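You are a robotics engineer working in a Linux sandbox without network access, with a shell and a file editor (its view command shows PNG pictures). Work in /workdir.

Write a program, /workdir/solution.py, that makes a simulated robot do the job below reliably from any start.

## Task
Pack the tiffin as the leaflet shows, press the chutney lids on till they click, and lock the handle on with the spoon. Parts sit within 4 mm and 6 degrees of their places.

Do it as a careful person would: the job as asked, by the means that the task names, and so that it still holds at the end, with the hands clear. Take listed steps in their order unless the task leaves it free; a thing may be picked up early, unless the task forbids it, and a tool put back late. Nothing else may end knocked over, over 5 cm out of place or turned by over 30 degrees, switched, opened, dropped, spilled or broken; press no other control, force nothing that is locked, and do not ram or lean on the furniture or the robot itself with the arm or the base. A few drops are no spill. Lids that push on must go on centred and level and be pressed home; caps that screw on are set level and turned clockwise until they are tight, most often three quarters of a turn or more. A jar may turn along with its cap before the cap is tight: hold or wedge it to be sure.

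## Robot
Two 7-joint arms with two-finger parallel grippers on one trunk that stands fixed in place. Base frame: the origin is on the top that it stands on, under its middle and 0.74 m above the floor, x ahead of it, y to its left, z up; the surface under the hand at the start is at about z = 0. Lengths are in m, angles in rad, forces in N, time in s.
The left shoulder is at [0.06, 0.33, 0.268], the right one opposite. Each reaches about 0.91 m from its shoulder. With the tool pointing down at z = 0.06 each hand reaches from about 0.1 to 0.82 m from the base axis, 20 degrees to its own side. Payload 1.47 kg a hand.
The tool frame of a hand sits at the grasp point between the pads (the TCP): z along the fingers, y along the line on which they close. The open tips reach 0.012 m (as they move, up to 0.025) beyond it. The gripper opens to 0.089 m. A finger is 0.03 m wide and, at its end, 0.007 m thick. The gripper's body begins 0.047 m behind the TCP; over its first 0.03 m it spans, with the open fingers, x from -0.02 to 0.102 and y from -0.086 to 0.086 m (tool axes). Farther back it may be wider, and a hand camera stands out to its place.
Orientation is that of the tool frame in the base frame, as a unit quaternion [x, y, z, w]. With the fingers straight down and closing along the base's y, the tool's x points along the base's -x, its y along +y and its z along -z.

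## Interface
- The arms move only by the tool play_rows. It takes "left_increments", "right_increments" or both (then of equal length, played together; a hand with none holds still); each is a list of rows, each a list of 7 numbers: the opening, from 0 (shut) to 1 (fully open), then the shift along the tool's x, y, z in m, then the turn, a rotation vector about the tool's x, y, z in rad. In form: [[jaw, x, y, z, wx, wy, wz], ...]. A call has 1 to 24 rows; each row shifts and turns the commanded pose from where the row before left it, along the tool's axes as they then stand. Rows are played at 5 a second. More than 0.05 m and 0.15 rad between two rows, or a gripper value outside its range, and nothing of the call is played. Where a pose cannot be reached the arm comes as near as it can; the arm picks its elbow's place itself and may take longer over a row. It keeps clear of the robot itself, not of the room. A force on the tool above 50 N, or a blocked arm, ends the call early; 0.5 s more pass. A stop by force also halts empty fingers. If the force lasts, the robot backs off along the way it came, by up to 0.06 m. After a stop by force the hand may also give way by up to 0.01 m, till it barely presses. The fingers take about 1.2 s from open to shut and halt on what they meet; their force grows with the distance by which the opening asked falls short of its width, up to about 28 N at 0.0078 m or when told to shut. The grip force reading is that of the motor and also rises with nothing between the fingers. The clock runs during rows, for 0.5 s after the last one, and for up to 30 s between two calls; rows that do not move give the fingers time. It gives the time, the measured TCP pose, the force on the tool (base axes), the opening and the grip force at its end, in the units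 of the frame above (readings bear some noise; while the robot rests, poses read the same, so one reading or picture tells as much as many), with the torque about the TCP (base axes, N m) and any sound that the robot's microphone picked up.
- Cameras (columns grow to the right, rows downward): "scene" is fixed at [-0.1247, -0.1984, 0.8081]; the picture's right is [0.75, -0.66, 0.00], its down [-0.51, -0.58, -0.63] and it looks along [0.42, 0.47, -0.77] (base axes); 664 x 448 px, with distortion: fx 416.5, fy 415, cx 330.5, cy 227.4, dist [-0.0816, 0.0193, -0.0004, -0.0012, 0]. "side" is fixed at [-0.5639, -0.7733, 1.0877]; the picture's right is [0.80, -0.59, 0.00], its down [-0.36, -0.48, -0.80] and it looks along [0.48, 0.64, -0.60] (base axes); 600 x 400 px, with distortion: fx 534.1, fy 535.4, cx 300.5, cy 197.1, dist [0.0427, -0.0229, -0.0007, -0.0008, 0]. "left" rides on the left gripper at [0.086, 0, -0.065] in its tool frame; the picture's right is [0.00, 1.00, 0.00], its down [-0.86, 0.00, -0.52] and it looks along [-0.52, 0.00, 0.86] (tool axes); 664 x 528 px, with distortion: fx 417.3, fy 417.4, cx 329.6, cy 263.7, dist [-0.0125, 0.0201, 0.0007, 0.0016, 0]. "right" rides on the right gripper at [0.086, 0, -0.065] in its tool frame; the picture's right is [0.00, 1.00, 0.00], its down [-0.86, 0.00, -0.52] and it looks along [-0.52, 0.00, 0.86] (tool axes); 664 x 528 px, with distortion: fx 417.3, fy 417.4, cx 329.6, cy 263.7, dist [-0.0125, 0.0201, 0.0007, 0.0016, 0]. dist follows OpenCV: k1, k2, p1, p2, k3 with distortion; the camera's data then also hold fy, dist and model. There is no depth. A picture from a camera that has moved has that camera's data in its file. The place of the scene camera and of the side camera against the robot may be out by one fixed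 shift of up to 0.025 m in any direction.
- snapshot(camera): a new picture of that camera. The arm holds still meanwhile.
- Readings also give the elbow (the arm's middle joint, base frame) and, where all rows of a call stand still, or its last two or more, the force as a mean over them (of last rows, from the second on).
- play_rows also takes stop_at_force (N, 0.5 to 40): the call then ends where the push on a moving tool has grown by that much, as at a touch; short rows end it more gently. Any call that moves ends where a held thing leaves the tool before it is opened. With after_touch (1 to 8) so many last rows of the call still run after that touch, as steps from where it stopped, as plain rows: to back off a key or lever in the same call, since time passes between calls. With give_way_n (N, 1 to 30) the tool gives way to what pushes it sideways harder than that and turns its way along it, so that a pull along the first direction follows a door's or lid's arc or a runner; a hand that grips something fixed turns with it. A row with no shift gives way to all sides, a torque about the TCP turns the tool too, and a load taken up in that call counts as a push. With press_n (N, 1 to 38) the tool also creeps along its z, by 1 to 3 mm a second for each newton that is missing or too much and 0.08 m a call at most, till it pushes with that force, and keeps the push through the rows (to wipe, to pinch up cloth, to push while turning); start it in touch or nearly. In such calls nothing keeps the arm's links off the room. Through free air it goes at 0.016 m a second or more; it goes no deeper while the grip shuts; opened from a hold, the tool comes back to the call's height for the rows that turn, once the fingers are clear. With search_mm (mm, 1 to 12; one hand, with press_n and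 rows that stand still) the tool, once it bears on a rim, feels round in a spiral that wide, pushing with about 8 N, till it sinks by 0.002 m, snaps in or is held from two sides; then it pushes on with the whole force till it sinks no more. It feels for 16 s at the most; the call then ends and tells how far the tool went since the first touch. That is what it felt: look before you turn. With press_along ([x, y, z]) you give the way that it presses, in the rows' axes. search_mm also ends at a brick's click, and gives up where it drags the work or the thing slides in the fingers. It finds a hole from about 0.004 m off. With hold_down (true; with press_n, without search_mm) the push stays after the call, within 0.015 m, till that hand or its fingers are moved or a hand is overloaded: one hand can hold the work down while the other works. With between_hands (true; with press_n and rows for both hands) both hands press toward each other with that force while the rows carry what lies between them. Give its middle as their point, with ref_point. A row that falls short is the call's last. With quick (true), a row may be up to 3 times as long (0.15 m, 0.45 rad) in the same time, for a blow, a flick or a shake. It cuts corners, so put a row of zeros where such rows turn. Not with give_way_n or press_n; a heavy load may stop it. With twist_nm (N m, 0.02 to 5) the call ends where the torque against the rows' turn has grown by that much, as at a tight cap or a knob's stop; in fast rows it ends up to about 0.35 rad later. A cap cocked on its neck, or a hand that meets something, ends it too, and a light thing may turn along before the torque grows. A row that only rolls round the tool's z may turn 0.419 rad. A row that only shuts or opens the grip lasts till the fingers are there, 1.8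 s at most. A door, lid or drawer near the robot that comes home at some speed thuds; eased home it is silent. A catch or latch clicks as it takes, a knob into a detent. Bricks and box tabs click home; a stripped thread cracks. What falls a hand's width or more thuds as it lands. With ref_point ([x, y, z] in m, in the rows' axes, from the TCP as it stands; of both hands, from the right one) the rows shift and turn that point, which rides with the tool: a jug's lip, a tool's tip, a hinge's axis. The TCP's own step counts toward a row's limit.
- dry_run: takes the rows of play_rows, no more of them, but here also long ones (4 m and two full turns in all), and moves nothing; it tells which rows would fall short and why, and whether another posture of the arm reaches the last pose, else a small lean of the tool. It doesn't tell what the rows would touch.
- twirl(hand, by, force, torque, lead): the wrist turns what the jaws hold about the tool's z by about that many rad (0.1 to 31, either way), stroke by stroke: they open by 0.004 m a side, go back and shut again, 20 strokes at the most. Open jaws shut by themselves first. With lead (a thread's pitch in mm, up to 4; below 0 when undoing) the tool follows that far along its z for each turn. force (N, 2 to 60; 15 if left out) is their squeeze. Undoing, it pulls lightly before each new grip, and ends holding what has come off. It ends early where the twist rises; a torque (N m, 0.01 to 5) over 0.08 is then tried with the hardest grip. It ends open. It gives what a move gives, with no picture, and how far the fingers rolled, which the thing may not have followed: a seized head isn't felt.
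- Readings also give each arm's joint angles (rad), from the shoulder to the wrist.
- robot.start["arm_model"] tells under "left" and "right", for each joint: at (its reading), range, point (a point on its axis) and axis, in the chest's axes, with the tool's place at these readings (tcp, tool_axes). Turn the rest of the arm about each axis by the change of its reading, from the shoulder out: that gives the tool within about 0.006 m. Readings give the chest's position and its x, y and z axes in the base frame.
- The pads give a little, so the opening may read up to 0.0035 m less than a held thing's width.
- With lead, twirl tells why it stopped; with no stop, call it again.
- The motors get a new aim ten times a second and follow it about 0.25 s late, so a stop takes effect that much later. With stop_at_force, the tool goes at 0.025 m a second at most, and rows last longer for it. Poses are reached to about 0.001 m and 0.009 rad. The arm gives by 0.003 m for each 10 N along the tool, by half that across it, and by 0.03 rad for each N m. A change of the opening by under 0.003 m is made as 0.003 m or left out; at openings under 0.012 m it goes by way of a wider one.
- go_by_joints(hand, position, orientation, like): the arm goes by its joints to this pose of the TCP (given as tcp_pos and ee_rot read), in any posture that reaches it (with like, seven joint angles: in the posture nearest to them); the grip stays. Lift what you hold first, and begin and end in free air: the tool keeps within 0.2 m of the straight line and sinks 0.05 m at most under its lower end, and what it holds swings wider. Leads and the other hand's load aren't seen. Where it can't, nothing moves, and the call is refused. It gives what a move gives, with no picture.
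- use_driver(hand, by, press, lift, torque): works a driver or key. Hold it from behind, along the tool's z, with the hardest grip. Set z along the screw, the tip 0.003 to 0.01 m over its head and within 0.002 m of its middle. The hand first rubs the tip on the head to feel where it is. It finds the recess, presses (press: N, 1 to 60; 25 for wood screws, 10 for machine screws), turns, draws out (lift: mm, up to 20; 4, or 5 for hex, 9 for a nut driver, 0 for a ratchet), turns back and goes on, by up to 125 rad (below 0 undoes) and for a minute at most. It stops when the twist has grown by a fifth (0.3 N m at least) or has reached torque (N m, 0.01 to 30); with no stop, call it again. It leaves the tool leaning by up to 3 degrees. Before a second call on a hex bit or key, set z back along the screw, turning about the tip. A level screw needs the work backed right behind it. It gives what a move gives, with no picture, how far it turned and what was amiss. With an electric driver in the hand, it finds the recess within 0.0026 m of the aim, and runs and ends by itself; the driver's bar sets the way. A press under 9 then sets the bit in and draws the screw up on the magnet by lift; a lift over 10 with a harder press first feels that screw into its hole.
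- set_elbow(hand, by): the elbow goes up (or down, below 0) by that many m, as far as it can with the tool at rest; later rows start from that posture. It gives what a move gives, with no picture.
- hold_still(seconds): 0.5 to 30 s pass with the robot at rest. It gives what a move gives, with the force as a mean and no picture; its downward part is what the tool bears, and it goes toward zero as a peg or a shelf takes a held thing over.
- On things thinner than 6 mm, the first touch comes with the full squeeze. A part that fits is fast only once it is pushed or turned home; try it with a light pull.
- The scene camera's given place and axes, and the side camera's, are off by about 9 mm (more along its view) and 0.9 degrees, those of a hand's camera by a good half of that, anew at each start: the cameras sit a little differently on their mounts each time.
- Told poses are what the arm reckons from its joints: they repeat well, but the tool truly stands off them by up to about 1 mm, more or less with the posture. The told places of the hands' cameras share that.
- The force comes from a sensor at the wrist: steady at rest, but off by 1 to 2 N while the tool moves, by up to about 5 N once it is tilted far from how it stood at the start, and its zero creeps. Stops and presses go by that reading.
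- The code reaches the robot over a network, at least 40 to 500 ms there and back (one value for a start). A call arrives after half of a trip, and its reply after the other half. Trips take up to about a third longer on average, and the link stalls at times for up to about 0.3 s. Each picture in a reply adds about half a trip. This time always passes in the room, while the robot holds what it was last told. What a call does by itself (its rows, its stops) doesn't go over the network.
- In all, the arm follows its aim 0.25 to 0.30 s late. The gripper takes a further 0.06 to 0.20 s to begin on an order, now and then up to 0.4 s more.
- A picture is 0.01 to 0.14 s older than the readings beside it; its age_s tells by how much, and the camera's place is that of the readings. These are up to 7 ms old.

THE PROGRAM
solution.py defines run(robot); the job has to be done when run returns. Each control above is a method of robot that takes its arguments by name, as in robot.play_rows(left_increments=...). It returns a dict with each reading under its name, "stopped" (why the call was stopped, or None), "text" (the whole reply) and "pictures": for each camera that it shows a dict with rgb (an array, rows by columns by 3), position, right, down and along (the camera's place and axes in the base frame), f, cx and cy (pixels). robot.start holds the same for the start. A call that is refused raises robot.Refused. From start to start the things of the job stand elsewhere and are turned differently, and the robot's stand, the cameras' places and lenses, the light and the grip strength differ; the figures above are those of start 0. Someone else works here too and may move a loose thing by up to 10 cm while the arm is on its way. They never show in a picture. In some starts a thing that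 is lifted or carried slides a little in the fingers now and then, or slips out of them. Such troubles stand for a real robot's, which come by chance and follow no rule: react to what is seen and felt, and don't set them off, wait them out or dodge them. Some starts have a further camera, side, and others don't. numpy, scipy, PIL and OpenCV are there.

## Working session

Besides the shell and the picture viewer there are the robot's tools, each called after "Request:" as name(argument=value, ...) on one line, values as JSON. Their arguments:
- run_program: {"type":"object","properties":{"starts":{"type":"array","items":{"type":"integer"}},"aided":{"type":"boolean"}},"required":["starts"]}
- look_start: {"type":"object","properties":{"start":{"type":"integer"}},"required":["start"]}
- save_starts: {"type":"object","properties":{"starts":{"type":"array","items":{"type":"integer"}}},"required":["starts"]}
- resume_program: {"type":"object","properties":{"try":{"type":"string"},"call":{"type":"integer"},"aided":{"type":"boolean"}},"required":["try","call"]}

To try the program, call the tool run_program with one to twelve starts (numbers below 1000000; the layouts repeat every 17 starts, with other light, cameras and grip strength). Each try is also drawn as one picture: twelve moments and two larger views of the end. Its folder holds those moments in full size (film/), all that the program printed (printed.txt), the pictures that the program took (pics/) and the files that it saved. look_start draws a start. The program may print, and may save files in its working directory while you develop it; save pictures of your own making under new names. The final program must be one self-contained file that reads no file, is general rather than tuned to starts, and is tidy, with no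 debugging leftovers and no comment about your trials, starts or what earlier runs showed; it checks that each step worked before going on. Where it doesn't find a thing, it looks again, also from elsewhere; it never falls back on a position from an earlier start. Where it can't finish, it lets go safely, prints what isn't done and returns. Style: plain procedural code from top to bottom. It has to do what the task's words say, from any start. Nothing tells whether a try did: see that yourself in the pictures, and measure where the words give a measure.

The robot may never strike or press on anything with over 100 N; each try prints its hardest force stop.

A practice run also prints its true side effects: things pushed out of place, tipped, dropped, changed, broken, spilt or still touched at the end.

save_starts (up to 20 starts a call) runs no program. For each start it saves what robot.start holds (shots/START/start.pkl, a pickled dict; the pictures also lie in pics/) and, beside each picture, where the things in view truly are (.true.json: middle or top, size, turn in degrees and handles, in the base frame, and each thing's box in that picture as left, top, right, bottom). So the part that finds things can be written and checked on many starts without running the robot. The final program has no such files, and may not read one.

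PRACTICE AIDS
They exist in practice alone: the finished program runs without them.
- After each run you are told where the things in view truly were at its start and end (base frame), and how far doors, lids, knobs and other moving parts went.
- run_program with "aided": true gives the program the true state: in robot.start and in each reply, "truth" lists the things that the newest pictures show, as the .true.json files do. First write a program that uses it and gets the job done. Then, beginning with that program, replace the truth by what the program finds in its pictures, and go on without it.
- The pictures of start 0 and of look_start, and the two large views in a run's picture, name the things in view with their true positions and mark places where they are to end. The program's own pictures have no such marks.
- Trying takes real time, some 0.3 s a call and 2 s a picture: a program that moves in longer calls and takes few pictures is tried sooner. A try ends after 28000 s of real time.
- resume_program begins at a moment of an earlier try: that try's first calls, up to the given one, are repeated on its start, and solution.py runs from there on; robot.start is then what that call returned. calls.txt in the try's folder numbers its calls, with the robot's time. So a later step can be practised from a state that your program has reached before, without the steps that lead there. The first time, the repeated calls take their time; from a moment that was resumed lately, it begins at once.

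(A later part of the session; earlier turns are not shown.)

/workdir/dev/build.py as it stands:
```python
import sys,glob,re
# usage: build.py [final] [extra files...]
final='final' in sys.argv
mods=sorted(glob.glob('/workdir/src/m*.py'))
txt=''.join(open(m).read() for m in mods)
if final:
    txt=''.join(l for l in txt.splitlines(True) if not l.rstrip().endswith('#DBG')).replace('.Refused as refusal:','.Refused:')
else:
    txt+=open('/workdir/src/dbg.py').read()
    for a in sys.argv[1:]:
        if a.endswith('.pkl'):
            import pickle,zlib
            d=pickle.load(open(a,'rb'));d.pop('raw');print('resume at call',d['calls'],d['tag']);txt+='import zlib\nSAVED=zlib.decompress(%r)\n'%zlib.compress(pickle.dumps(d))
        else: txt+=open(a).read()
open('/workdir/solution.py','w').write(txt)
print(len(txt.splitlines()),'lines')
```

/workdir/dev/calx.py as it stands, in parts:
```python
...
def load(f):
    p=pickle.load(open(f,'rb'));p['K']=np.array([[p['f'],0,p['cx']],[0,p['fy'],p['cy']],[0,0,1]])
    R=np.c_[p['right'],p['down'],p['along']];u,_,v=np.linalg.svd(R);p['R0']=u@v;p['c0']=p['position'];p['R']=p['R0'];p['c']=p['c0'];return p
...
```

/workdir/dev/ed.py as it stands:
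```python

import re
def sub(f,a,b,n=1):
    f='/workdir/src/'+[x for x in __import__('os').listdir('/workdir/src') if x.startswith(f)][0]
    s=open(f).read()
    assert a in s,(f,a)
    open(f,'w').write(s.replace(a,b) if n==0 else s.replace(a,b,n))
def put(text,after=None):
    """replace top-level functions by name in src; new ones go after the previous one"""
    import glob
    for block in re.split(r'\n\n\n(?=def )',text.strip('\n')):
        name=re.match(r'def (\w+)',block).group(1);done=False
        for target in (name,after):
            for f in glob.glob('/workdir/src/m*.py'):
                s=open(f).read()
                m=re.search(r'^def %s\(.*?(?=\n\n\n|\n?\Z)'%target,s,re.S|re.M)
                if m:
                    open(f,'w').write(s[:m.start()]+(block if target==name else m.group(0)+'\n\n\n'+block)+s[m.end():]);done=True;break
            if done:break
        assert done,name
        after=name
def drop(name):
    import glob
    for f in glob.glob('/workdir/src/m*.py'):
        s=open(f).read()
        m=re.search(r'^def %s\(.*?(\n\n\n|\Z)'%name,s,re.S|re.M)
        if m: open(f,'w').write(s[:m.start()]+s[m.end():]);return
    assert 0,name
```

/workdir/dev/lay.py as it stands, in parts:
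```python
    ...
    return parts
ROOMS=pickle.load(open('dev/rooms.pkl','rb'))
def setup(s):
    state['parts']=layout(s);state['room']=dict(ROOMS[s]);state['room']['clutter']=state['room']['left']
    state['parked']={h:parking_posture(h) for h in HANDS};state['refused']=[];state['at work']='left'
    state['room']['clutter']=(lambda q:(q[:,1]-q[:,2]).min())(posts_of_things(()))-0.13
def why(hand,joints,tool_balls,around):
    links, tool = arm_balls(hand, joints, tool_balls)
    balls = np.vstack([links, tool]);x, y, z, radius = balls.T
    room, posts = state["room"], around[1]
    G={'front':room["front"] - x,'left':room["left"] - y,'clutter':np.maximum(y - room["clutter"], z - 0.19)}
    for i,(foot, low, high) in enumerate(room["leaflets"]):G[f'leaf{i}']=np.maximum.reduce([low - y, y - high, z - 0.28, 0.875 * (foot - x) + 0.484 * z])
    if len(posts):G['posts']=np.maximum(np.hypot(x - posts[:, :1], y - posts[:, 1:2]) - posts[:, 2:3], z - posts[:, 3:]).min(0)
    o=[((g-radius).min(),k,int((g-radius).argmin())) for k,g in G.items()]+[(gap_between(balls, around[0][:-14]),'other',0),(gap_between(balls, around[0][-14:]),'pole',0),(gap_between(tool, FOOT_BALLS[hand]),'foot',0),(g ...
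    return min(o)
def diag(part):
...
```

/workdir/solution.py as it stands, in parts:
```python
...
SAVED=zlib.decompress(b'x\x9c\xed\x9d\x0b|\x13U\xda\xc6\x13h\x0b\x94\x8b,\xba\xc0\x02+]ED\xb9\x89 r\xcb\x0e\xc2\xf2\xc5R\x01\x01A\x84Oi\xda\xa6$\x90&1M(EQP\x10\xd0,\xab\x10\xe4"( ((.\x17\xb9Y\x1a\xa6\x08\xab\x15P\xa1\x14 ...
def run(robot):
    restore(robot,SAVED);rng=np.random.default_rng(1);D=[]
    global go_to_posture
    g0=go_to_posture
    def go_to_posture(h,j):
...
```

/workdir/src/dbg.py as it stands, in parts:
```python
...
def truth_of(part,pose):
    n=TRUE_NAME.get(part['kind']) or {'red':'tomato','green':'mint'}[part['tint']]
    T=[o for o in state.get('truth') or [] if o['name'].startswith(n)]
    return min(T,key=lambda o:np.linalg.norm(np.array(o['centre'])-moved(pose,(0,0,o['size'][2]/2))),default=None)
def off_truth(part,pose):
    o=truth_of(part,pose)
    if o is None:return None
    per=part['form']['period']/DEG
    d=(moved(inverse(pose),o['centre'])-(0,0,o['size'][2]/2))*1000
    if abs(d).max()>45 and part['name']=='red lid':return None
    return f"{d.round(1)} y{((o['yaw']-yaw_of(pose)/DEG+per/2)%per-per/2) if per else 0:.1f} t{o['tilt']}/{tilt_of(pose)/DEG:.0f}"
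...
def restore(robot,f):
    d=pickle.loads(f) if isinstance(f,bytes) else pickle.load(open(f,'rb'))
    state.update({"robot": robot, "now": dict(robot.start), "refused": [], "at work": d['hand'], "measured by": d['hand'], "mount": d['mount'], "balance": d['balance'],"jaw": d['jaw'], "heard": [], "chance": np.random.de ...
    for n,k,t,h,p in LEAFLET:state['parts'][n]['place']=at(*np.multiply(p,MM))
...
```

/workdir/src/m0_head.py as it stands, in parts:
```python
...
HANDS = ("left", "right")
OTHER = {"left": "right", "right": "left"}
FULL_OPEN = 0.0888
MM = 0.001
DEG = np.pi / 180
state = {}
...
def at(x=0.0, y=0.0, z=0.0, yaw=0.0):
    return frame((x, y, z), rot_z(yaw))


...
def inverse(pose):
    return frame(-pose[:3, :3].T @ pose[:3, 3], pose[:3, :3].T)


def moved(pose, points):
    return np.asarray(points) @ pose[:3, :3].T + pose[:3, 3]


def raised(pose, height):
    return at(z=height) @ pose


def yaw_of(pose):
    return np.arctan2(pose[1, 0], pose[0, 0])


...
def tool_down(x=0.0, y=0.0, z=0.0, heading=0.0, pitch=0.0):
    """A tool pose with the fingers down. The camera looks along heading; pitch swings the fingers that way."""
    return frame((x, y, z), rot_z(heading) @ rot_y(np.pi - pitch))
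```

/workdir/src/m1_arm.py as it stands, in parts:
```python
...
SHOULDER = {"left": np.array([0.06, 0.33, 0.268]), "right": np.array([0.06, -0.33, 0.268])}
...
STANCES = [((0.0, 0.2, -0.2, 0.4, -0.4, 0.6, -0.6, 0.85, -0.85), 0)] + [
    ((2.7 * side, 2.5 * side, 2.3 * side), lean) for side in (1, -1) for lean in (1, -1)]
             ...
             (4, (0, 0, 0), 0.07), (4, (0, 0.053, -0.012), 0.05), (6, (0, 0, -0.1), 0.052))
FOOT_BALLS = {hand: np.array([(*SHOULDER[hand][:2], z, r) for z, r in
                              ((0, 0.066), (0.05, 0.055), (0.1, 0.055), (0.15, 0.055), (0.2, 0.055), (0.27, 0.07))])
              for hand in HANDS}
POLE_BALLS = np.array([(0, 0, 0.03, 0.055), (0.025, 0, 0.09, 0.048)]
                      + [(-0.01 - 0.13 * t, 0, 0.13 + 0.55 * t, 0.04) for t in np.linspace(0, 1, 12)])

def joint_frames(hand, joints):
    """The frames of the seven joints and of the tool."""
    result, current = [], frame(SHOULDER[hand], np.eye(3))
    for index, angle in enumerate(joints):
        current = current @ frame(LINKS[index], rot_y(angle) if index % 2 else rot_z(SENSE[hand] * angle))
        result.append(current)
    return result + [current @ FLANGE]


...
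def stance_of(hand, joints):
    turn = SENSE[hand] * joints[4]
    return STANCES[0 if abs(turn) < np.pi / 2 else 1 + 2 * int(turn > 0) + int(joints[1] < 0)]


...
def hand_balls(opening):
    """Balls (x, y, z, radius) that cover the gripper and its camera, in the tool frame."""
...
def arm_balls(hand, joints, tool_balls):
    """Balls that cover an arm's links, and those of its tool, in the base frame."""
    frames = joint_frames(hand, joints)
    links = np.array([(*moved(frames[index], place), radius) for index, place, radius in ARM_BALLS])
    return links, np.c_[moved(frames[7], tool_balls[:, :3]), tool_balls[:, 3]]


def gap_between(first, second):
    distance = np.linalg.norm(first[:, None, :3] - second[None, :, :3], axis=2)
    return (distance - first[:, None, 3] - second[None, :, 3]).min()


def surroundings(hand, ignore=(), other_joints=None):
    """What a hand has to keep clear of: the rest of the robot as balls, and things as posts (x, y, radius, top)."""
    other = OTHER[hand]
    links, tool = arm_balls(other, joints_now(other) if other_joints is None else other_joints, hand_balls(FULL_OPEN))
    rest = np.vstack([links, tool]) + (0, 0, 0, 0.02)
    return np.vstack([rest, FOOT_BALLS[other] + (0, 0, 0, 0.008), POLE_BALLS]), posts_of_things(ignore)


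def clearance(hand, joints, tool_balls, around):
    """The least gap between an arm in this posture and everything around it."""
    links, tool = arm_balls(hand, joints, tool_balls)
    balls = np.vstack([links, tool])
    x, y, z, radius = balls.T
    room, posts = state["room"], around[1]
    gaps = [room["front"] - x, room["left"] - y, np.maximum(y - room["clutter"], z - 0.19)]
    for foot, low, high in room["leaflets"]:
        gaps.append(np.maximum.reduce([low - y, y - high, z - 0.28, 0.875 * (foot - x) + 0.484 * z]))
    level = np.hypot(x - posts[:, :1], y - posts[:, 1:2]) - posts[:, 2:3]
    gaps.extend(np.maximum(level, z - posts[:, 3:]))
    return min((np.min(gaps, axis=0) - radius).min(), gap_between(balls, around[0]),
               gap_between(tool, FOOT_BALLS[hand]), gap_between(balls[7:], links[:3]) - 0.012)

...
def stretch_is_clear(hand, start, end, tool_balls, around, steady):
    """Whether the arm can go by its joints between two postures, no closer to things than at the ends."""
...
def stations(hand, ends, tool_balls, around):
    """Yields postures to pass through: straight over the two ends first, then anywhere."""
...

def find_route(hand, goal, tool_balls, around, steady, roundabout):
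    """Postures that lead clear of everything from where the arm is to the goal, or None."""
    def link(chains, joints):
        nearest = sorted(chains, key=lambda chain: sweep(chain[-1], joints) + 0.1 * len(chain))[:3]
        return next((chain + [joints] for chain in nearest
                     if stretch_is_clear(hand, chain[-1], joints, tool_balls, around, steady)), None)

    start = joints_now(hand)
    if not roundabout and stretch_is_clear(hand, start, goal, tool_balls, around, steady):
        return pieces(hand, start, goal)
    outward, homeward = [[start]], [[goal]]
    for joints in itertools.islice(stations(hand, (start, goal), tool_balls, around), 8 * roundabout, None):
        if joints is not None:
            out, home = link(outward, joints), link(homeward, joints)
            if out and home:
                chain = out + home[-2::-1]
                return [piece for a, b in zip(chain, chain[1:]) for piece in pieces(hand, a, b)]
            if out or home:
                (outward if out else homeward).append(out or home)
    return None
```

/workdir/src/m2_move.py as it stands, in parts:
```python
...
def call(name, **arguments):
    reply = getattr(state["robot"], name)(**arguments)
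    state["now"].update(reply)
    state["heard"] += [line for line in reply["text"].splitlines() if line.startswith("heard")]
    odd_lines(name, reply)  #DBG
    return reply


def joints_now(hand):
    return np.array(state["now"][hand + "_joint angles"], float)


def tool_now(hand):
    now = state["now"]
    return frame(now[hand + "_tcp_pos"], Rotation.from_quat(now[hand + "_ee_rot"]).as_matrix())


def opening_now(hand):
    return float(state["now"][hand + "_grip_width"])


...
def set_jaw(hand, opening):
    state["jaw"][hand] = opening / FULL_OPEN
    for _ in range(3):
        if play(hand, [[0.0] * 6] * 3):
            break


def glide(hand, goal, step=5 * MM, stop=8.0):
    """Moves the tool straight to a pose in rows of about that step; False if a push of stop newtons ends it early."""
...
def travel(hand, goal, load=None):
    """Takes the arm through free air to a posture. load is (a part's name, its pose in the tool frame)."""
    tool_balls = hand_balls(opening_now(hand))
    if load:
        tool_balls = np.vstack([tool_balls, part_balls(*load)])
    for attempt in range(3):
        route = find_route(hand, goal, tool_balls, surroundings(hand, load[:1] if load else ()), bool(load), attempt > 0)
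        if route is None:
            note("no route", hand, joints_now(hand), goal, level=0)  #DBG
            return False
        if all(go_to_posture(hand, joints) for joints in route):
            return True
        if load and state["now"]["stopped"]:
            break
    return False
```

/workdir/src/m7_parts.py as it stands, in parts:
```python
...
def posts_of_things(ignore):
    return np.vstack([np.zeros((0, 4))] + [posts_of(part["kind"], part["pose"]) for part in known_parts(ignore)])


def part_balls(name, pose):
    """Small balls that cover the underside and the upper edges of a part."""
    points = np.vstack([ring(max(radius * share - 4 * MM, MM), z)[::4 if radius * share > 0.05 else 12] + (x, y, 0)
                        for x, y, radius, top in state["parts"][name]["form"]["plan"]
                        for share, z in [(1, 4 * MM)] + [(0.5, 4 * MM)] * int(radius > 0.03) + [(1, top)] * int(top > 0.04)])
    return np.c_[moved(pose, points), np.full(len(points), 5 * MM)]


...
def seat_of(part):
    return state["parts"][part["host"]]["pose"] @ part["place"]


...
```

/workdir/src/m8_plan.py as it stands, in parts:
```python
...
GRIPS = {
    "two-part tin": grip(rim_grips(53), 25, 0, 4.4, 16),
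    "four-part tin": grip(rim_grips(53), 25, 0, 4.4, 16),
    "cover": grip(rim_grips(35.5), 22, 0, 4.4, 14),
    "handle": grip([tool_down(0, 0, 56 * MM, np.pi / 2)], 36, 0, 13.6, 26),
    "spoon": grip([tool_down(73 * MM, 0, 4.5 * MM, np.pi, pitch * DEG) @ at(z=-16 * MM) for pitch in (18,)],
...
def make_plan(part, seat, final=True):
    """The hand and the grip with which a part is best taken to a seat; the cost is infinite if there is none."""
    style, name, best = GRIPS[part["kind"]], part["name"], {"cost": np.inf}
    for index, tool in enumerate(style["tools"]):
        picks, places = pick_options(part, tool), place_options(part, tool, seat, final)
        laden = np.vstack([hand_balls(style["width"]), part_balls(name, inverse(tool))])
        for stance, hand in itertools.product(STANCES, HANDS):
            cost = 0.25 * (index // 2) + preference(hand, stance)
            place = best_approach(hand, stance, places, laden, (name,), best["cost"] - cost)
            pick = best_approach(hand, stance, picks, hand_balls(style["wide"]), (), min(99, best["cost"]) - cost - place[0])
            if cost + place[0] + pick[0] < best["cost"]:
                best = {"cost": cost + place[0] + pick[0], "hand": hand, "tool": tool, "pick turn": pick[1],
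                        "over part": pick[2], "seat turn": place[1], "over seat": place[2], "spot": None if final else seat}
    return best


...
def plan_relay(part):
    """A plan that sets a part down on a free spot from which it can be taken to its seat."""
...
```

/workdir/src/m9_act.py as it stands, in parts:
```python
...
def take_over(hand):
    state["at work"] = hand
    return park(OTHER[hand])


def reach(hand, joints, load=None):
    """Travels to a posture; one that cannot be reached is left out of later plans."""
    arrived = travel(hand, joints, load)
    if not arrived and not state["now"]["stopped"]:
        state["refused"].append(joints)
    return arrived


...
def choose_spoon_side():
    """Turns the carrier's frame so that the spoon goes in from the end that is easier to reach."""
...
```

```bash
cd /workdir && cat > /tmp/e.py <<'EOF'
exec(open('dev/ed.py').read())
sub('m1','def find_route(hand, goal, tool_balls, around, steady, roundabout):','def find_route(hand, start, goal, tool_balls, around, steady, roundabout=False):')
sub('m1','from where the arm is to the goal, or None','from one posture to another, or None')
sub('m1','''    start = joints_now(hand)
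    if not roundabout''','''    if not roundabout''')
sub('m2','route = find_route(hand, goal, tool_balls, surroundings(hand, load[:1] if load else ()), bool(load), attempt > 0)','route = find_route(hand, joints_now(hand), goal, tool_balls, around, bool(load), attempt > 0)')
sub('m2','''    tool_balls = hand_balls(opening_now(hand))
''','''    tool_balls, around = hand_balls(opening_now(hand)), surroundings(hand, load[:1] if load else ())
''')
sub('m1','+ (0, 0, 0, 0.02)','+ (0, 0, 0, 0.016)');sub('m1','links[:3]) - 0.012','links[:3]) - 0.008')
EOF
python3 /tmp/e.py; cat > dev/t_lay.py <<'EOF'
exec(open('dev/lay.py').read())
import time
state['chance']=np.random.default_rng(0)
for s in map(int,sys.argv[1:]):
    setup(s);t0=time.time()
    for p in state['parts'].values():
        if p['pose'] is None:p['skip']=True
    choose_spoon_side();out=[]
    for part in list(state['parts'].values())[1:]:
        for k in range(2):
            if part.get('skip'):out.append('?');break
            plan=make_plan(part,seat_of(part));tag=''
            if plan['cost']==np.inf:diag(part);plan=plan_relay(part);tag='R'
            if plan['cost']==np.inf:out.append(part['name']+':INF');break
            h=state['at work']=plan['hand'];tb=np.vstack([hand_balls(GRIPS[part['kind']]['width']),part_balls(part['name'],inverse(plan['tool']))])
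            r=find_route(h,plan['over part'],plan['over seat'],tb,surroundings(h,(part['name'],),state['parked'][OTHER[h]]),True)
            out.append(f"{tag}{h[0]}{STANCES.index(stance_of(h,plan['over part'])) or ''}:{plan['cost']:.1f}/{len(r) if r else 'NOROUTE'}")
            if not tag:break
            part['pose']=plan['spot']
        part['pose']=seat_of(part);part['packed']=True
    print(s,round(time.time()-t0),'s',' '.join(out),flush=True)
EOF
export OMP_NUM_THREADS=1 OPENBLAS_NUM_THREADS=1; (timeout 560 python3 dev/t_lay.py 0 1 2 3 4 5 6 7 > /tmp/a.txt 2>&1 &  timeout 560 python3 dev/t_lay.py 8 9 10 11 12 13 15 16 14 > /tmp/b.txt 2>&1; wait); cat /tmp/a.txt /tmp/b.txt
```

```text
      red lid [0.63 0.04] l0 front#28@0:-2>ik | l1 ik>own#0@0:-31 | l2 ik>own#0@0:-31 | l3 ik>own#0@0:-10 | l4 ik>own#0@0:-10 | r0 front#28@0:-2>ik | r1 ik>ik | r2 ik>ik | r3 ik>ik | r4 ik>ik
0 15 s l:0.8/3 l1:6.7/3 l1:5.6/4 l:0.7/3 l3:2.8/3 l:2.4/1 Rl:1.7/5 l3:3.2/3 l:1.6/1 l:0.6/2 l:2.2/3 l:2.0/3 l:3.4/2 l:2.7/1 l:1.1/3 l:0.7/2 l:0.4/5
1 12 s l:0.9/3 l1:4.9/4 l3:5.6/4 l:0.7/2 l:5.3/3 l:2.2/1 l4:4.9/3 ? l:0.6/2 l:3.2/2 l:2.2/2 l:3.3/2 l:2.8/1 l:1.1/3 l:0.7/2 l:1.9/5
      red lid [ 0.62 -0.16] l0 ik>ok2.6 | l1 ik>ok1.6 | l2 ik>ok1.6 | l3 ik>ok1.0 | l4 ik>ok1.0 | r0 ok0.5>other#0@0:-38 | r1 ik>ik | r2 ik>ik | r3 ik>ik | r4 ik>ik
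      fourth laddu [ 0.32 -0.12] l0 other#0@0:-26>ok1.9 | l1 other#0@0:-54>ok1.9 | l2 other#0@0:-54>ok1.9 | l3 other#0@0:-29>ok2.0 | l4 other#0@0:-29>ok2.0 | r0 ok1.1>other#0@0:-54 | r1 ok1.1>ik | r2 ok1.1>ik | r3 ok1.1>ik | r4 ok1.6>ik
      spoon [ 0.45 -0.11] l0 ik>ok0.2 | l1 ik>ik | l2 ik>ik | l3 ik>ik | l4 ik>ik | r0 ok1.7>ik | r1 clutter#7@1:1>ik | r2 clutter#7@1:-3>ik | r3 ok1.5>ik | r4 ok1.5>ik
2 31 s l4:2.3/4 l4:4.3/3 l:4.1/1 l:0.7/3 l:5.3/3 l4:3.4/5 Rl:1.0/2 l3:2.8/3 ? l:0.7/2 l:2.1/1 l:4.3/4 l:3.1/1 Rr:1.7/1 l:2.4/1 l:1.1/3 l:0.7/2 Rr:2.3/1 l:0.7/3
3 14 s l:0.9/2 r:3.0/3 r:4.1/4 l3:4.0/4 l:2.7/2 r:1.5/3 r:2.2/5 ? l:1.1/3 r:2.4/2 r:2.6/2 r:2.9/1 r:3.1/3 l:1.5/3 l:0.7/2 r:1.0/6
      spoon [ 0.46 -0.13] l0 ik>ok0.2 | l1 ik>ok0.2 | l2 ik>ok0.2 | l3 ik>ok0.2 | l4 ik>ok0.2 | r0 ok0.5>other#0@2:-54 | r1 ok0.9>ik | r2 ok1.2>ik | r3 ok0.6>ik | r4 ok0.6>ik
4 15 s l:0.9/3 r:3.3/3 r:4.3/1 l2:3.1/3 r:1.9/4 r:1.4/2 r:1.5/3 ? l:1.2/3 l:2.5/1 l:3.1/3 r:3.3/2 r:3.0/1 l:1.6/3 l:0.9/3 Rr:1.5/5 l:0.8/3
Traceback (most recent call last):
  File "/workdir/dev/t_lay.py", line 5, in <module>
    setup(s);t0=time.time()
    ~~~~~^^^
  File "<string>", line 19, in setup
KeyError: 5
      second roll [ 0.3  -0.09] l0 other#0@0:-3>ok2.8 | l1 other#0@0:-68>ok2.8 | l2 other#0@0:-68>ok2.8 | l3 other#0@0:-59>ok2.8 | l4 other#0@0:-59>ok2.8 | r0 ok1.3>other#0@0:-3 | r1 ok1.3>other#0@0:-53 | r2 ok1.3>other#0@0:-53 | r3 ok1.3>other#0@0:-60 | r4 ok1.8>other#0@0:-60
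      first laddu [ 0.27 -0.15] l0 other#0@0:-19>ok1.1 | l1 other#0@0:-19>ok1.0 | l2 other#0@0:-19>ok1.0 | l3 other#0@0:-51>ok1.0 | l4 other#0@0:-51>ok1.0 | r0 ok1.2>other#0@1:-45 | r1 ok1.2>ik | r2 ok1.2>ik | r3 ok1.2>ik | r4 ok1.5>ik
      second laddu [ 0.27 -0.21] l0 other#0@0:-8>ok1.1 | l1 ik>ok1.1 | l2 ik>ok1.1 | l3 ik>ok1.1 | l4 ik>ok1.1 | r0 ok1.2>other#0@1:-2 | r1 ok1.2>other#0@1:-72 | r2 ok1.2>other#0@1:-72 | r3 ok1.2>other#0@1:-68 | r4 ok1.2>other#0@1:-68
      third laddu [ 0.33 -0.15] l0 other#0@0:-47>ok1.9 | l1 other#0@0:-52>ok1.9 | l2 other#0@0:-52>ok1.9 | l3 other#0@0:-51>ok2.4 | l4 other#0@0:-51>ok2.4 | r0 ok1.2>other#0@1:-28 | r1 ok1.2>other#0@1:-88 | r2 ok1.2>other#0@1:-88 | r3 ok1.2>other#0@0:-78 | r4 ok1.6>other#0@0:-78
      fourth laddu [ 0.33 -0.21] l0 pole#0@0:-42>ok1.9 | l1 ik>ok1.9 | l2 ik>ok2.1 | l3 ik>ok1.9 | l4 ik>ok1.9 | r0 ok1.2>other#0@1:-12 | r1 ok1.2>other#0@1:-46 | r2 ok1.2>other#0@1:-46 | r3 ok1.2>other#0@1:-82 | r4 ok1.2>other#0@1:-82
      spoon [ 0.43 -0.18] l0 ik>ok1.0 | l1 ik>ik | l2 ik>ik | l3 ik>ik | l4 ik>ik | r0 ok1.0>other#0@2:-3 | r1 clutter#7@1:-4>ik | r2 clutter#7@1:-8>ik | r3 ok1.0>ik | r4 ok1.0>ik
8 41 s r:2.2/3 l:3.0/2 Rr:2.4/1 l:3.8/1 l:0.6/3 l:1.2/1 l:1.1/1 l:1.9/2 ? l:0.8/3 Rr:1.8/1 l:1.6/2 Rr:1.8/1 l:1.6/2 Rr:1.7/1 l:2.4/2 Rr:1.8/1 l:2.4/2 l:1.1/4 l:0.6/3 Rr:1.6/2 l:1.8/8
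      spoon [ 0.5  -0.14] l0 ik>ok0.2 | l1 ik>ik | l2 ik>ik | l3 ik>ik | l4 ik>ik | r0 ok0.6>other#0@2:-1 | r1 ok1.1>ik | r2 clutter#7@1:0>ik | r3 ok0.6>ik | r4 ok0.6>ik
9 19 s r:1.5/3 r:3.1/3 r:4.2/1 l1:3.9/2 r:2.0/3 r:1.4/1 r:1.8/4 ? l:0.9/3 r:4.5/2 l:3.8/5 r:3.4/2 r:3.2/1 l:1.4/4 l:0.7/3 Rr:1.3/1 l:0.8/4
Traceback (most recent call last):
  File "/workdir/dev/t_lay.py", line 5, in <module>
    setup(s);t0=time.time()
    ~~~~~^^^
  File "<string>", line 19, in setup
KeyError: 10
```

```bash
cd /workdir && cat > /tmp/e.py <<'EOF'
exec(open('dev/ed.py').read())
sub('m1','    balls = np.vstack([links, tool])\n','    balls = np.vstack([links[2:], tool])\n')
sub('m1','balls[7:]','balls[5:]')
s=open('dev/lay.py').read().replace('np.vstack([links, tool])','np.vstack([links[2:], tool])').replace('balls[7:]','balls[5:]').replace('0.012','0.008');open('dev/lay.py','w').write(s)
import pickle,glob
R=pickle.load(open('dev/rooms.pkl','rb'))
for d in glob.glob('runs/01[45]_*'):
    R[int(d.split('start')[1])%17]=pickle.load(open(sorted(glob.glob(d+'/p*.pkl'))[-1],'rb'))['room']
pickle.dump(R,open('dev/rooms.pkl','wb'));print({k:(round(v['front'],2),round(v['left'],2)) for k,v in sorted(R.items())})
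EOF
python3 /tmp/e.py; export OMP_NUM_THREADS=1 OPENBLAS_NUM_THREADS=1; (timeout 560 python3 dev/t_lay.py 0 1 2 3 4 5 6 8 > /tmp/a.txt 2>&1 &  timeout 560 python3 dev/t_lay.py 9 11 12 13 15 16 14 > /tmp/b.txt 2>&1; wait); cat /tmp/a.txt /tmp/b.txt
```

```text
{0: (np.float64(0.69), np.float64(0.86)), 1: (np.float64(0.75), np.float64(0.81)), 2: (np.float64(0.74), np.float64(0.72)), 3: (np.float64(0.74), np.float64(0.52)), 4: (np.float64(0.68), np.float64(0.61)), 5: (np.float64(0.74), np.float64(0.62)), 6: (np.float64(0.74), np.float64(0.52)), 8: (np.float64(0.74), np.float64(0.61)), 9: (np.float64(0.76), np.float64(0.62)), 11: (np.float64(0.74), np.float64(0.56)), 13: (np.float64(0.7), np.float64(0.66)), 14: (np.float64(0.74), np.float64(0.5)), 15: (np.float64(0.74), np.float64(0.81)), 16: (np.float64(0.74), np.float64(0.51))}
      red lid [0.63 0.04] l0 front#26@0:-2>ik | l1 ik>own#0@0:-27 | l2 ik>own#0@0:-27 | l3 ik>own#0@0:-6 | l4 ik>own#0@0:-6 | r0 front#26@0:-2>ik | r1 ik>ik | r2 ik>ik | r3 ik>ik | r4 ik>ik
0 15 s l:0.8/3 l1:6.7/3 l1:5.6/4 l:0.7/3 l3:2.8/3 l:2.2/1 Rl:1.6/5 l3:3.1/3 l:1.5/1 l:0.6/2 l:2.2/3 l:2.0/3 l:3.4/2 l:2.7/1 l:1.1/3 l:0.7/2 l:0.4/5
1 11 s l:0.9/3 l1:4.3/4 l1:6.2/4 l:0.7/2 l:2.0/3 l:5.5/1 l:1.4/1 ? l:0.6/2 l:2.1/3 l:3.3/2 l:2.8/2 l:3.3/2 l:1.1/3 l:0.7/2 l:1.6/3
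      spoon [ 0.45 -0.11] l0 ik>ok0.2 | l1 ik>ik | l2 ik>ik | l3 ik>ik | l4 ik>ik | r0 ok1.7>ik | r1 clutter#5@1:1>ik | r2 clutter#5@1:-3>ik | r3 ok1.5>ik | r4 ok1.5>ik
2 13 s l4:2.3/4 r:3.2/2 r:4.0/1 l:1.0/3 r:2.3/3 r:2.1/4 r:1.6/3 ? l:1.0/2 l:1.9/1 l:1.9/1 l:2.8/1 l:2.7/1 l:1.1/3 l:0.7/2 Rr:2.1/1 l:0.7/3
3 12 s r:0.9/3 r:2.5/3 r:3.9/4 l3:3.7/2 r2:5.8/3 r:1.1/3 r:2.3/7 ? l:1.1/3 l:2.1/2 l:2.7/1 l:2.7/1 r:3.2/3 r:1.1/2 r:0.6/3 r:0.6/6
4 12 s l:0.9/3 r:3.2/4 r:4.2/1 l2:3.1/3 r:1.8/3 r:1.2/2 r:1.5/3 ? l:1.2/3 l:2.5/1 l:2.6/2 r:3.2/2 r:2.8/1 r:1.3/1 r:0.7/3 r:0.6/1
      second laddu [ 0.16 -0.23] l0 other#0@1:-34>ok1.1 | l1 ik>ok1.0 | l2 ik>ok1.0 | l3 ik>ok1.0 | l4 ik>ok1.0 | r0 ik>ok1.0 | r1 own#0@1:-15>pole#0@1:-1 | r2 own#0@1:-4>pole#0@1:-1 | r3 own#0@1:-4>ok1.1 | r4 own#0@1:-4>ok1.1
5 185 s r:1.5/3 r:2.6/3 r:4.0/3 l:1.3/2 r:1.5/1 r:1.1/3 r:1.8/2 ? l:1.1/2 l:2.4/2 second laddu:INF l:2.8/2 l:3.2/2 l:1.1/4 l:0.6/3 r:0.9/7
6 10 s l:0.8/3 l:2.6/2 l:4.0/2 l:1.8/3 l:1.1/1 l:1.5/1 r:1.5/2 ? l:1.1/3 l:2.1/2 l:2.5/2 l:2.8/2 l:2.8/1 l:1.5/2 l:0.8/2 r:1.2/6
8 9 s r:1.2/2 r:2.5/2 r:3.9/1 l:0.9/3 l:1.2/1 l:1.1/1 r:1.5/3 ? l:1.1/3 l:1.9/2 l:1.9/1 l:2.7/1 l:2.7/1 l:1.1/4 l:0.6/3 r:2.2/2
9 11 s r:1.3/2 r:2.6/4 r:3.9/1 l1:3.1/2 l:1.2/1 l:1.0/1 r:1.6/3 ? l:0.9/3 l:1.9/2 l:2.2/1 l:2.7/1 l:2.8/1 l:1.1/4 l:0.6/3 r:1.0/1
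11 12 s r:1.2/3 r:2.5/3 r:3.9/3 l:1.1/2 r:2.2/2 r:2.3/4 l:2.1/2 ? l:0.6/3 l:2.0/2 l:2.2/1 l:2.7/1 l:2.7/1 l:1.1/4 l:0.7/2 r:0.8/2
Traceback (most recent call last):
  File "/workdir/dev/t_lay.py", line 5, in <module>
    setup(s);t0=time.time()
    ~~~~~^^^
  File "<string>", line 19, in setup
KeyError: 12
```

```bash
cd /workdir && cat > /tmp/e.py <<'EOF'
exec(open('dev/ed.py').read())
put('''def surroundings(hand, ignore=(), other_joints=None):
    """What a hand has to keep clear of: the other arm as balls, and things as posts (x, y, radius, top)."""
    other = OTHER[hand]
    arm = arm_balls(other, joints_now(other) if other_joints is None else other_joints, hand_balls(FULL_OPEN))
    return np.vstack(arm), posts_of_things(ignore)


def clearance(hand, joints, tool_balls, around):
    """The least gap between an arm in this posture and everything around it. Gaps to the arms count less."""
    links, tool = arm_balls(hand, joints, tool_balls)
    balls = np.vstack([links[2:], tool])
    x, y, z, radius = balls.T
    room, posts = state["room"], around[1]
    gaps = [room["front"] - x, room["left"] - y, np.maximum(y - room["clutter"], z - 0.19)]
    for foot, low, high in room["leaflets"]:
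        gaps.append(np.maximum.reduce([low - y, y - high, z - 0.28, 0.875 * (foot - x) + 0.484 * z]))
    level = np.hypot(x - posts[:, :1], y - posts[:, 1:2]) - posts[:, 2:3]
    gaps.extend(np.maximum(level, z - posts[:, 3:]))
    to_arms = min(gap_between(balls, around[0]), gap_between(balls[5:], links[:3]) + 0.008)
    return min((np.min(gaps, axis=0) - radius).min(), gap_between(balls[1:], TRUNK_BALLS), 0.6 * to_arms)
''')
s=open('src/m1_arm.py').read()
a=s.index('FOOT_BALLS =');b=s.index('\n\n\ndef joint_frames')
s=s[:a]+'''# The camera's pole and the feet of the two arms.
TRUNK_BALLS = np.array([(0, 0, 0.03, 0.055), (0.025, 0, 0.09, 0.048)]
                       + [(-0.01 - 0.13 * t, 0, 0.13 + 0.55 * t, 0.04) for t in np.linspace(0, 1, 12)]
                       + [(*SHOULDER[hand][:2], z, 0.055 if z else 0.066) for hand in HANDS for z in np.arange(5) * 0.05])'''+s[b:]
open('src/m1_arm.py','w').write(s)
sub('m6','POLE_BALLS','TRUNK_BALLS')
s=open('dev/lay.py').read();a=s.index("+[(gap_between(balls, around[0][:-14])");b=s.index("\n",a)
s=s[:a]+"+[(.6*gap_between(balls, around[0]),'other',0),(gap_between(balls[1:],TRUNK_BALLS),'trunk',0),(.6*(gap_between(balls[5:], links[:3])+.008),'own',0)]"+s[b:];open('dev/lay.py','w').write(s)
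import pickle,glob
R=pickle.load(open('dev/rooms.pkl','rb'))
R[12]=pickle.load(open(sorted(glob.glob('runs/012_start12/p*.pkl'))[-1],'rb'))['room']
pickle.dump(R,open('dev/rooms.pkl','wb'))
EOF
python3 /tmp/e.py; export OMP_NUM_THREADS=1 OPENBLAS_NUM_THREADS=1; (timeout 560 python3 dev/t_lay.py 0 1 2 5 12 13 > /tmp/a.txt 2>&1 &  timeout 560 python3 dev/t_lay.py 15 16 14 > /tmp/b.txt 2>&1; wait); cat /tmp/a.txt /tmp/b.txt
```

```text
      red lid [0.63 0.04] l0 front#26@0:-2>ik | l1 ik>own#0@0:-7 | l2 ik>own#0@0:-7 | l3 ik>ok2.6 | l4 ik>ok2.6 | r0 front#26@0:-2>ik | r1 ik>ik | r2 ik>ik | r3 ik>ik | r4 ik>ik
0 14 s l:1.0/3 l1:6.5/3 l1:5.7/4 l:0.8/2 l3:2.8/3 l:2.2/1 Rl:1.6/5 l3:3.2/3 l:1.6/1 l:0.7/2 l:2.3/3 l:2.1/3 l:3.3/2 l:2.8/1 l:1.2/3 l:0.7/2 l:0.5/5
1 11 s l:1.0/3 l1:4.4/4 l1:6.0/4 l:0.8/2 l:1.9/1 l:5.5/1 l:1.5/1 ? l:0.7/2 l:2.1/3 l:3.0/2 l:2.9/2 l:3.3/2 l:1.2/3 l:0.7/2 l:1.6/3
      spoon [ 0.45 -0.11] l0 ik>ok0.2 | l1 ik>ik | l2 ik>ik | l3 ik>ik | l4 ik>ik | r0 ok1.7>ik | r1 clutter#5@1:1>ik | r2 clutter#5@1:-3>ik | r3 ok1.5>ik | r4 ok1.5>ik
2 12 s l3:2.4/4 r:3.3/3 r:4.1/1 l:1.1/3 r:2.2/3 r:2.2/3 r:1.6/3 ? l:1.0/2 l:2.0/1 l:2.0/1 l:2.8/1 l:2.7/1 l:1.2/3 l:0.7/2 Rr:2.1/1 l:0.8/3
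5 13 s r:1.6/3 r:2.6/3 r:4.1/3 l:1.3/2 r:1.6/1 r:1.2/3 r:1.8/2 ? l:1.1/2 l:2.3/2 r3:4.9/4 r:2.9/2 l:3.4/2 l:1.1/4 l:0.6/3 r:1.0/5
12 9 s l3:2.4/4 l:2.6/2 l:4.0/2 l:0.8/3 l:1.1/1 l:1.4/4 l:1.4/1 ? l:0.6/3 l:1.9/2 l:2.2/2 l:2.7/1 l:3.0/1 l:1.2/4 l:0.7/2 r:1.3/3
13 10 s l:1.0/3 l:2.7/1 r:4.4/3 l:1.1/3 l:1.6/1 r:3.2/3 r:1.4/1 ? l:1.0/3 l:2.0/1 l:2.1/1 l:2.7/1 l:2.9/1 l:1.2/4 l:0.7/2 l:0.8/5
15 10 s l:1.1/3 r:3.9/5 r:6.0/3 l:1.1/3 l:4.3/5 l3:2.9/3 l:1.8/1 ? l:0.7/1 l:2.1/3 l4:4.2/4 l:2.9/2 l:3.2/2 l:1.2/3 l:0.7/2 l:0.7/3
16 11 s l:1.1/3 l:2.9/2 l:4.6/2 l:1.4/4 l:2.4/3 r:2.1/2 r:1.3/1 ? l:1.6/2 l:2.3/2 l:3.2/2 r:3.1/1 r:3.1/3 r:1.3/2 r:0.7/2 r:1.2/3
14 15 s l:1.2/3 r:3.3/4 r:4.1/1 l:1.5/3 r:1.4/1 r:1.1/2 r:1.4/1 ? l:1.5/2 l:2.8/2 l:2.7/3 r:3.1/3 r:2.9/1 r:1.6/3 r:0.7/2 r:1.0/NOROUTE
```

```bash
cd /workdir && cat > /tmp/f.py <<'EOF'
exec(open('dev/lay.py').read())
state['chance']=np.random.default_rng(0)
setup(14);choose_spoon_side()
P=list(state['parts'].values())
for p in P[1:-1]:p['pose']=seat_of(p);p['packed']=True
part=P[-1];state['at work']='right';plan=make_plan(part,seat_of(part));h=plan['hand']
print(P[0]['pose'][:2,3],yaw_of(P[0]['pose'])/DEG,part['pose'][:2,3],yaw_of(part['pose'])/DEG,plan['over part'],plan['over seat'],state['room']['leaflets'])
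tb=np.vstack([hand_balls(GRIPS[part['kind']]['width']),part_balls(part['name'],inverse(plan['tool']))]);ar=surroundings(h,(part['name'],),state['parked'][OTHER[h]])
for e in ('over part','over seat'):
    j=plan[e];T=joint_frames(h,j)[7];print(e,T[:3,3],why(h,j,tb,ar))
for j in itertools.islice(stations(h,(plan['over part'],plan['over seat']),tb,ar),40):
    if j is not None:print(j.round(2),joint_frames(h,j)[7][:3,3].round(2),[stretch_is_clear(h,plan[e],j,tb,ar,s) for e in ('over part','over seat') for s in (0,1)])
EOF
python3 /tmp/f.py
```

```text
[0.174 0.013] 85.99999999999999 [ 0.503 -0.212] -83.0 [-1.0595  0.3589  1.0557  2.2494 -0.      0.757   1.4236] [ 1.3957  0.8894 -0.0595  0.795  -0.      1.7689 -0.1501] [(np.float64(0.544), np.float64(-0.904), np.float64(-0.5479999999999997)), (np.float64(0.544), np.float64(-0.1919999999999994), np.float64(0.23200000000000098))]
over part [ 0.5125 -0.2894  0.0957] (np.float64(0.06210780599373656), 'leaf1', 84)
over seat [0.1914 0.262  0.1923] (np.float64(0.007432441022415863), 'posts', 30)
[-1.28  0.33  1.29  2.21 -0.    0.88  1.45] [ 0.51 -0.29  0.14] [True, True, False, False]
[ 1.55 -0.31 -1.5   2.1   0.    1.09  1.51] [ 0.51 -0.29  0.22] [True, False, False, False]
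[ 1.39  0.94 -0.06  0.62  0.    1.89 -0.15] [0.19 0.26 0.22] [False, False, True, True]
[ 1.43 -0.32 -1.35  1.97  0.    1.25  1.55] [ 0.51 -0.29  0.28] [True, False, False, False]
[ 1.44 -0.33 -1.3   1.78 -0.    1.44  1.6 ] [ 0.51 -0.29  0.35] [True, False, False, False]
[-0.05 -0.51  0.45  2.65  0.    0.73 -2.38] [ 0.41 -0.22  0.2 ] [True, False, False, False]
[-0.   -0.52  0.62  2.24 -0.    1.45 -1.23] [ 0.33 -0.15  0.3 ] [True, False, False, False]
[ 1.91 -0.33 -0.83  2.11  0.    1.05  2.27] [0.27 0.08 0.31] [True, False, False, False]
[ 0.38 -0.64  0.21  2.3  -0.    1.18 -2.72] [ 0.36 -0.13  0.36] [True, False, False, False]
[ 0.22  0.48  0.68  1.64 -0.    1.    1.95] [0.45 0.13 0.21] [True, True, False, False]
[ 0.71  0.31 -0.32  1.77 -0.    1.37 -0.32] [ 0.5  -0.15  0.18] [False, False, False, False]
[ 2.07 -0.32 -1.04  2.14 -0.    1.01  2.09] [0.29 0.07 0.27] [True, False, False, False]
[ 0.54 -0.56  0.41  2.35 -0.    1.08 -2.38] [ 0.29 -0.03  0.31] [True, False, False, False]
[-0.36  0.63  0.52  0.82  0.    1.86  1.24] [ 0.63 -0.32  0.37] [True, True, False, False]
[ 0.99 -0.28 -0.4   2.18  0.    1.52  0.36] [ 0.33 -0.14  0.26] [True, False, False, False]
[ 1.79 -0.28 -0.87  2.   -0.    1.09  2.38] [0.35 0.05 0.33] [True, False, False, False]
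[-0.82  0.35  1.08  2.14  0.    0.92  1.32] [ 0.5  -0.18  0.13] [True, True, False, False]
[ 0.63 -0.66  0.52  2.63  0.    1.05 -1.73] [ 0.23 -0.07  0.21] [False, False, False, False]
```

```bash
cd /workdir && cat > dev/x_roll.py <<'EOF'
def true_pose(part,pose):
    o=truth_of(part,pose);per=part['form']['period']/DEG or 360
    y=yaw_of(pose)/DEG;y=y+((o['yaw']-y+per/2)%per-per/2)*bool(part['form']['period'])
    return at(*o['centre'][:2],pose[2,3],y*DEG),o
def run(robot):
    restore(robot,SAVED);rng=np.random.default_rng(0)
    part=state['parts']['first roll'];plan=make_plan(part,part['pose'],False);h=plan['hand']
    take_over(h);set_jaw(h,0.042);reach(h,plan['over part'])
    print(robot.dry_run(**{h+'_increments':[[0.5,0,0,0.03,0,0,0]]}))
    print(robot.dry_run(**{h+'_increments':[[0.5,*(moved(inverse(tool_now(h)),SHOULDER[h]-(0,0,0.15))),0,0,0]]}))
    home=part['pose']@plan['pick turn'];home[2,3]=0.004;pose=home
    def snap():call('snapshot',camera=h)
    snap()
    for H,tight,loose in [(35,25.5,31),(35,25.5,40),(37,25,31),(37,25,40),(39,24.5,33),(32,26,40),(32,25.5,31)]:
        out=[]
        for k in range(5):
            pose,o=true_pose(part,pose);tool=tool_down(z=H*MM)
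            glide(h,raised(pose@tool,0.03));glide(h,pose@tool);set_jaw(h,tight*MM);w=opening_now(h)
            glide(h,raised(home@tool,0.04))
            if k==0:
                call('hold_still',seconds=25);snap();out.append(f"held {w*1000:.1f} {off_truth(part,raised(home,0.04))}")
            glide(h,raised(home@tool,(44.2-H)*MM));set_jaw(h,loose*MM);glide(h,raised(home@tool,0.04));set_jaw(h,0.044);snap()
            out.append(off_truth(part,home))
        print(H,tight,loose,' | '.join(out).replace('. ',' ').replace('  ',' '))
EOF
python3 dev/build.py runs/014_start23/p031.pkl dev/x_roll.py
```

```text
resume at call 109 inspect
1591 lines
```

Request:
resume_program(try="014_start23", call=109, aided=true)

```text
start 23: the program ran to its end; ended at 894 s after 342 calls; force stops 0; side effects: none; picture: runs/017_start23/film.png
truly, at the start (base frame, m): tiffin carrier middle [0.302, 0.028, 0.09], turned -90.0 degrees; two-part tiffin tin middle [0.295, 0.191, 0.025], turned -83.0 degrees; two-part tiffin tin middle [0.221, 0.397, 0.025], turned 75.0 degrees; four-part tiffin tin middle [0.45, 0.295, 0.025], turned -87.0 degrees; shallow tiffin cover middle [0.449, 0.105, 0.009], turned -84.0 degrees; carrying handle middle [0.464, -0.041, 0.025], turned 0.0 degrees; locking spoon middle [0.493, -0.269, 0.019], turned -96.0 degrees; cheela roll middle [0.299, -0.133, 0.015], turned -2.0 degrees; cheela roll middle [0.299, -0.193, 0.015], turned 3.0 degrees; laddu middle [0.268, -0.252, 0.019], turned 90.0 degrees; laddu middle [0.268, -0.314, 0.019], turned 160.0 degrees; laddu middle [0.33, -0.252, 0.019], turned -130.0 degrees; laddu middle [0.33, -0.314, 0.019], turned -60.0 degrees; mint chutney pot middle [0.156, 0.0, 0.014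], turned 48.0 degrees; tomato chutney pot middle [0.424, -0.21, 0.014], turned 34.0 degrees; chutney pot lid middle [0.603, -0.352, 0.005], turned 105.0 degrees
truly, at the end (base frame, m): tiffin carrier middle [0.302, 0.028, 0.09], turned -90.0 degrees; two-part tiffin tin middle [0.295, 0.191, 0.025], turned -83.0 degrees; two-part tiffin tin middle [0.221, 0.397, 0.025], turned 75.0 degrees; four-part tiffin tin middle [0.45, 0.295, 0.025], turned -87.0 degrees; shallow tiffin cover middle [0.449, 0.105, 0.009], turned -84.0 degrees; carrying handle middle [0.464, -0.041, 0.025], turned 0.0 degrees; locking spoon middle [0.493, -0.269, 0.019], turned -96.0 degrees; cheela roll middle [0.299, -0.133, 0.015], turned -4.0 degrees; cheela roll middle [0.299, -0.193, 0.015], turned 3.0 degrees; laddu middle [0.26, -0.256, 0.018], turned 93.0 degrees; laddu middle [0.269, -0.322, 0.018], turned 162.0 degrees; laddu middle [0.339, -0.254, 0.018], turned -127.0 degrees; laddu middle [0.335, -0.307, 0.018], turned -57.0 degrees; mint chutney pot middle [0.156, 0.0, 0.014], turned 48.0 degrees; tomato chutney pot middle [0.424, -0.21, 0.014], turned 34.0 degrees; chutney pot lid middle [0.603, -0.352, 0.005], turned 105.0 degrees
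lt': 0, 'foot_top_z': [0.004, 0.026]}, {'name': 'cheela roll', 'centre': [0.299, -0.193, 0.015], 'size': [0.084, 0.028, 0.022], 'yaw': 3.0, 'tilt': 0, 'foot_top_z': [0.004, 0.026]}, {'name': 'laddu', 'centre': [0.268, -0.252, 0.019], 'size': [0.033, 0.033, 0.031], 'yaw': 90.0, 'tilt': 0, 'foot_top_z': [0.004, 0.035]}, {'name': 'laddu', 'centre': [0.268, -0.314, 0.019], 'size': [0.033, 0.033, 0.031], 'yaw': 160.0, 'tilt': 0, 'foot_top_z': [0.004, 0.035]}, {'name': 'laddu', 'centre': [0.33, -0.252, 0.019], 'size': [0.033, 0.033, 0.031], 'yaw': -130.0, 'tilt': 0, 'foot_top_z': [0.004, 0.035]}, {'name': 'laddu', 'centre': [0.33, -0.314, 0.019], 'size': [0.033, 0.033, 0.031], 'yaw': -60.0, 'tilt': 0, 'foot_top_z': [0.004, 0.035]}, {'name': 'mint chutney pot', 'centre': [0.156, 0.0, 0.014], 'size': [0.04, 0.04, 0.028], 'yaw': 48.0, 'tilt': 0, 'foot_top_z': [0.0, 0.028]}, {'name': 'tomato chutney pot', 'centre': [0.424, -0.21, 0.014], 'size': [0.04, 0.04, 0.028], 'yaw': 34.0, 'tilt': 0, 'foot_top_z': [0.0, 0.028]}, {'name': 'chutney pot lid', 'centre': [0.603, -0.352, 0.005], 'size': [0.046, 0.046, 0.01], 'yaw': 105.0, 'tilt': 0, 'foot_top_z': [0.0, 0.011]}], 'pictures': {}}
35 25.5 31 held 26.0 [ 0.2 -0.3 0 ] y-0.0 t0/0 | [ 0.2 -0.3 0 ] y-0.0 t0/0 | [ 0.2 -0.3 0 ] y-0.0 t0/0 | [-0.8 -1.3 -0 ] y-0.0 t0/0 | [ 0.2 -0.3 0 ] y-0.0 t0/0 | [-0.8 -0.3 -0 ] y-0.0 t0/0
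35 25.5 40 held 25.2 [ 1.2 -1.2 0 ] y-0.0 t0/0 | [ 0.2 -0.3 0 ] y-0.0 t0/0 | [ 0.2 -1.3 0 ] y-0.0 t0/0 | [ 0.2 -0.3 0 ] y-0.0 t0/0 | [-0.8 -0.3 -0 ] y-0.0 t0/0 | [-0.8 -1.3 -0 ] y-0.0 t0/0
37 25 31 held 24.7 [ -0.8 -1.3 -40 ] y-0.0 t0/0 | [-0.8 -1.3 -0 ] y-0.0 t0/0 | [-0.8 -1.3 -0 ] y-0.0 t0/0 | [-0.8 -0.3 -0 ] y-0.0 t0/0 | [-0.9 0.7 -0 ] y-0.0 t0/0 | [ 0.1 1.7 -0 ] y-0.0 t0/0
37 25 40 held 25.2 [ 0.1  2.7 -40 ] y-0.0 t0/0 | [ 0.1 2.7 -0 ] y-0.0 t0/0 | [ 0  3.7 -0 ] y-0.0 t0/0 | [-0  5.7 -0 ] y-0.0 t0/0 | [-0.1 6.7 -0 ] y-0.0 t0/0 | [-0.1 7.7 -0 ] y-0.0 t0/0
39 24.5 33 held 24.7 [ -0.1  7.7 -40 ] y-0.0 t0/0 | [-0.1 7.7 -0 ] y-0.0 t0/0 | [-1.1 7.7 -0 ] y-0.0 t0/0 | [-1.1 7.7 -0 ] y-0.0 t0/0 | [-1.1 6.7 -0 ] y-0.0 t0/0 | [-1  5.7 -0 ] y-0.0 t0/0
32 26 40 held 26.5 [ -1  4.7 -40 ] y-1.0 t0/0 | [-1  4.7 -0 ] y-1.0 t0/0 | [-1  3.7 -0 ] y-2.0 t0/0 | [-1  3.7 -0 ] y-2.0 t0/0 | [-1.9 2.7 -0 ] y-3.0 t0/0 | [-1.9 2.7 -0 ] y-3.0 t0/0
32 25.5 31 held 25.5 [ 0.1 0.7 -1 ] y-1.0 t1/0 | [ 0.1 1.7 -0 ] y-1.0 t0/0 | [ 0.1 1.7 -0 ] y-0.0 t0/0 | [ 0.2 -0.3 0 ] y-1.0 t0/0 | [ 0.1 0.7 -0 ] y-2.0 t0/0 | [ 0.1 0.7 -0 ] y-2.0 t0/0
```

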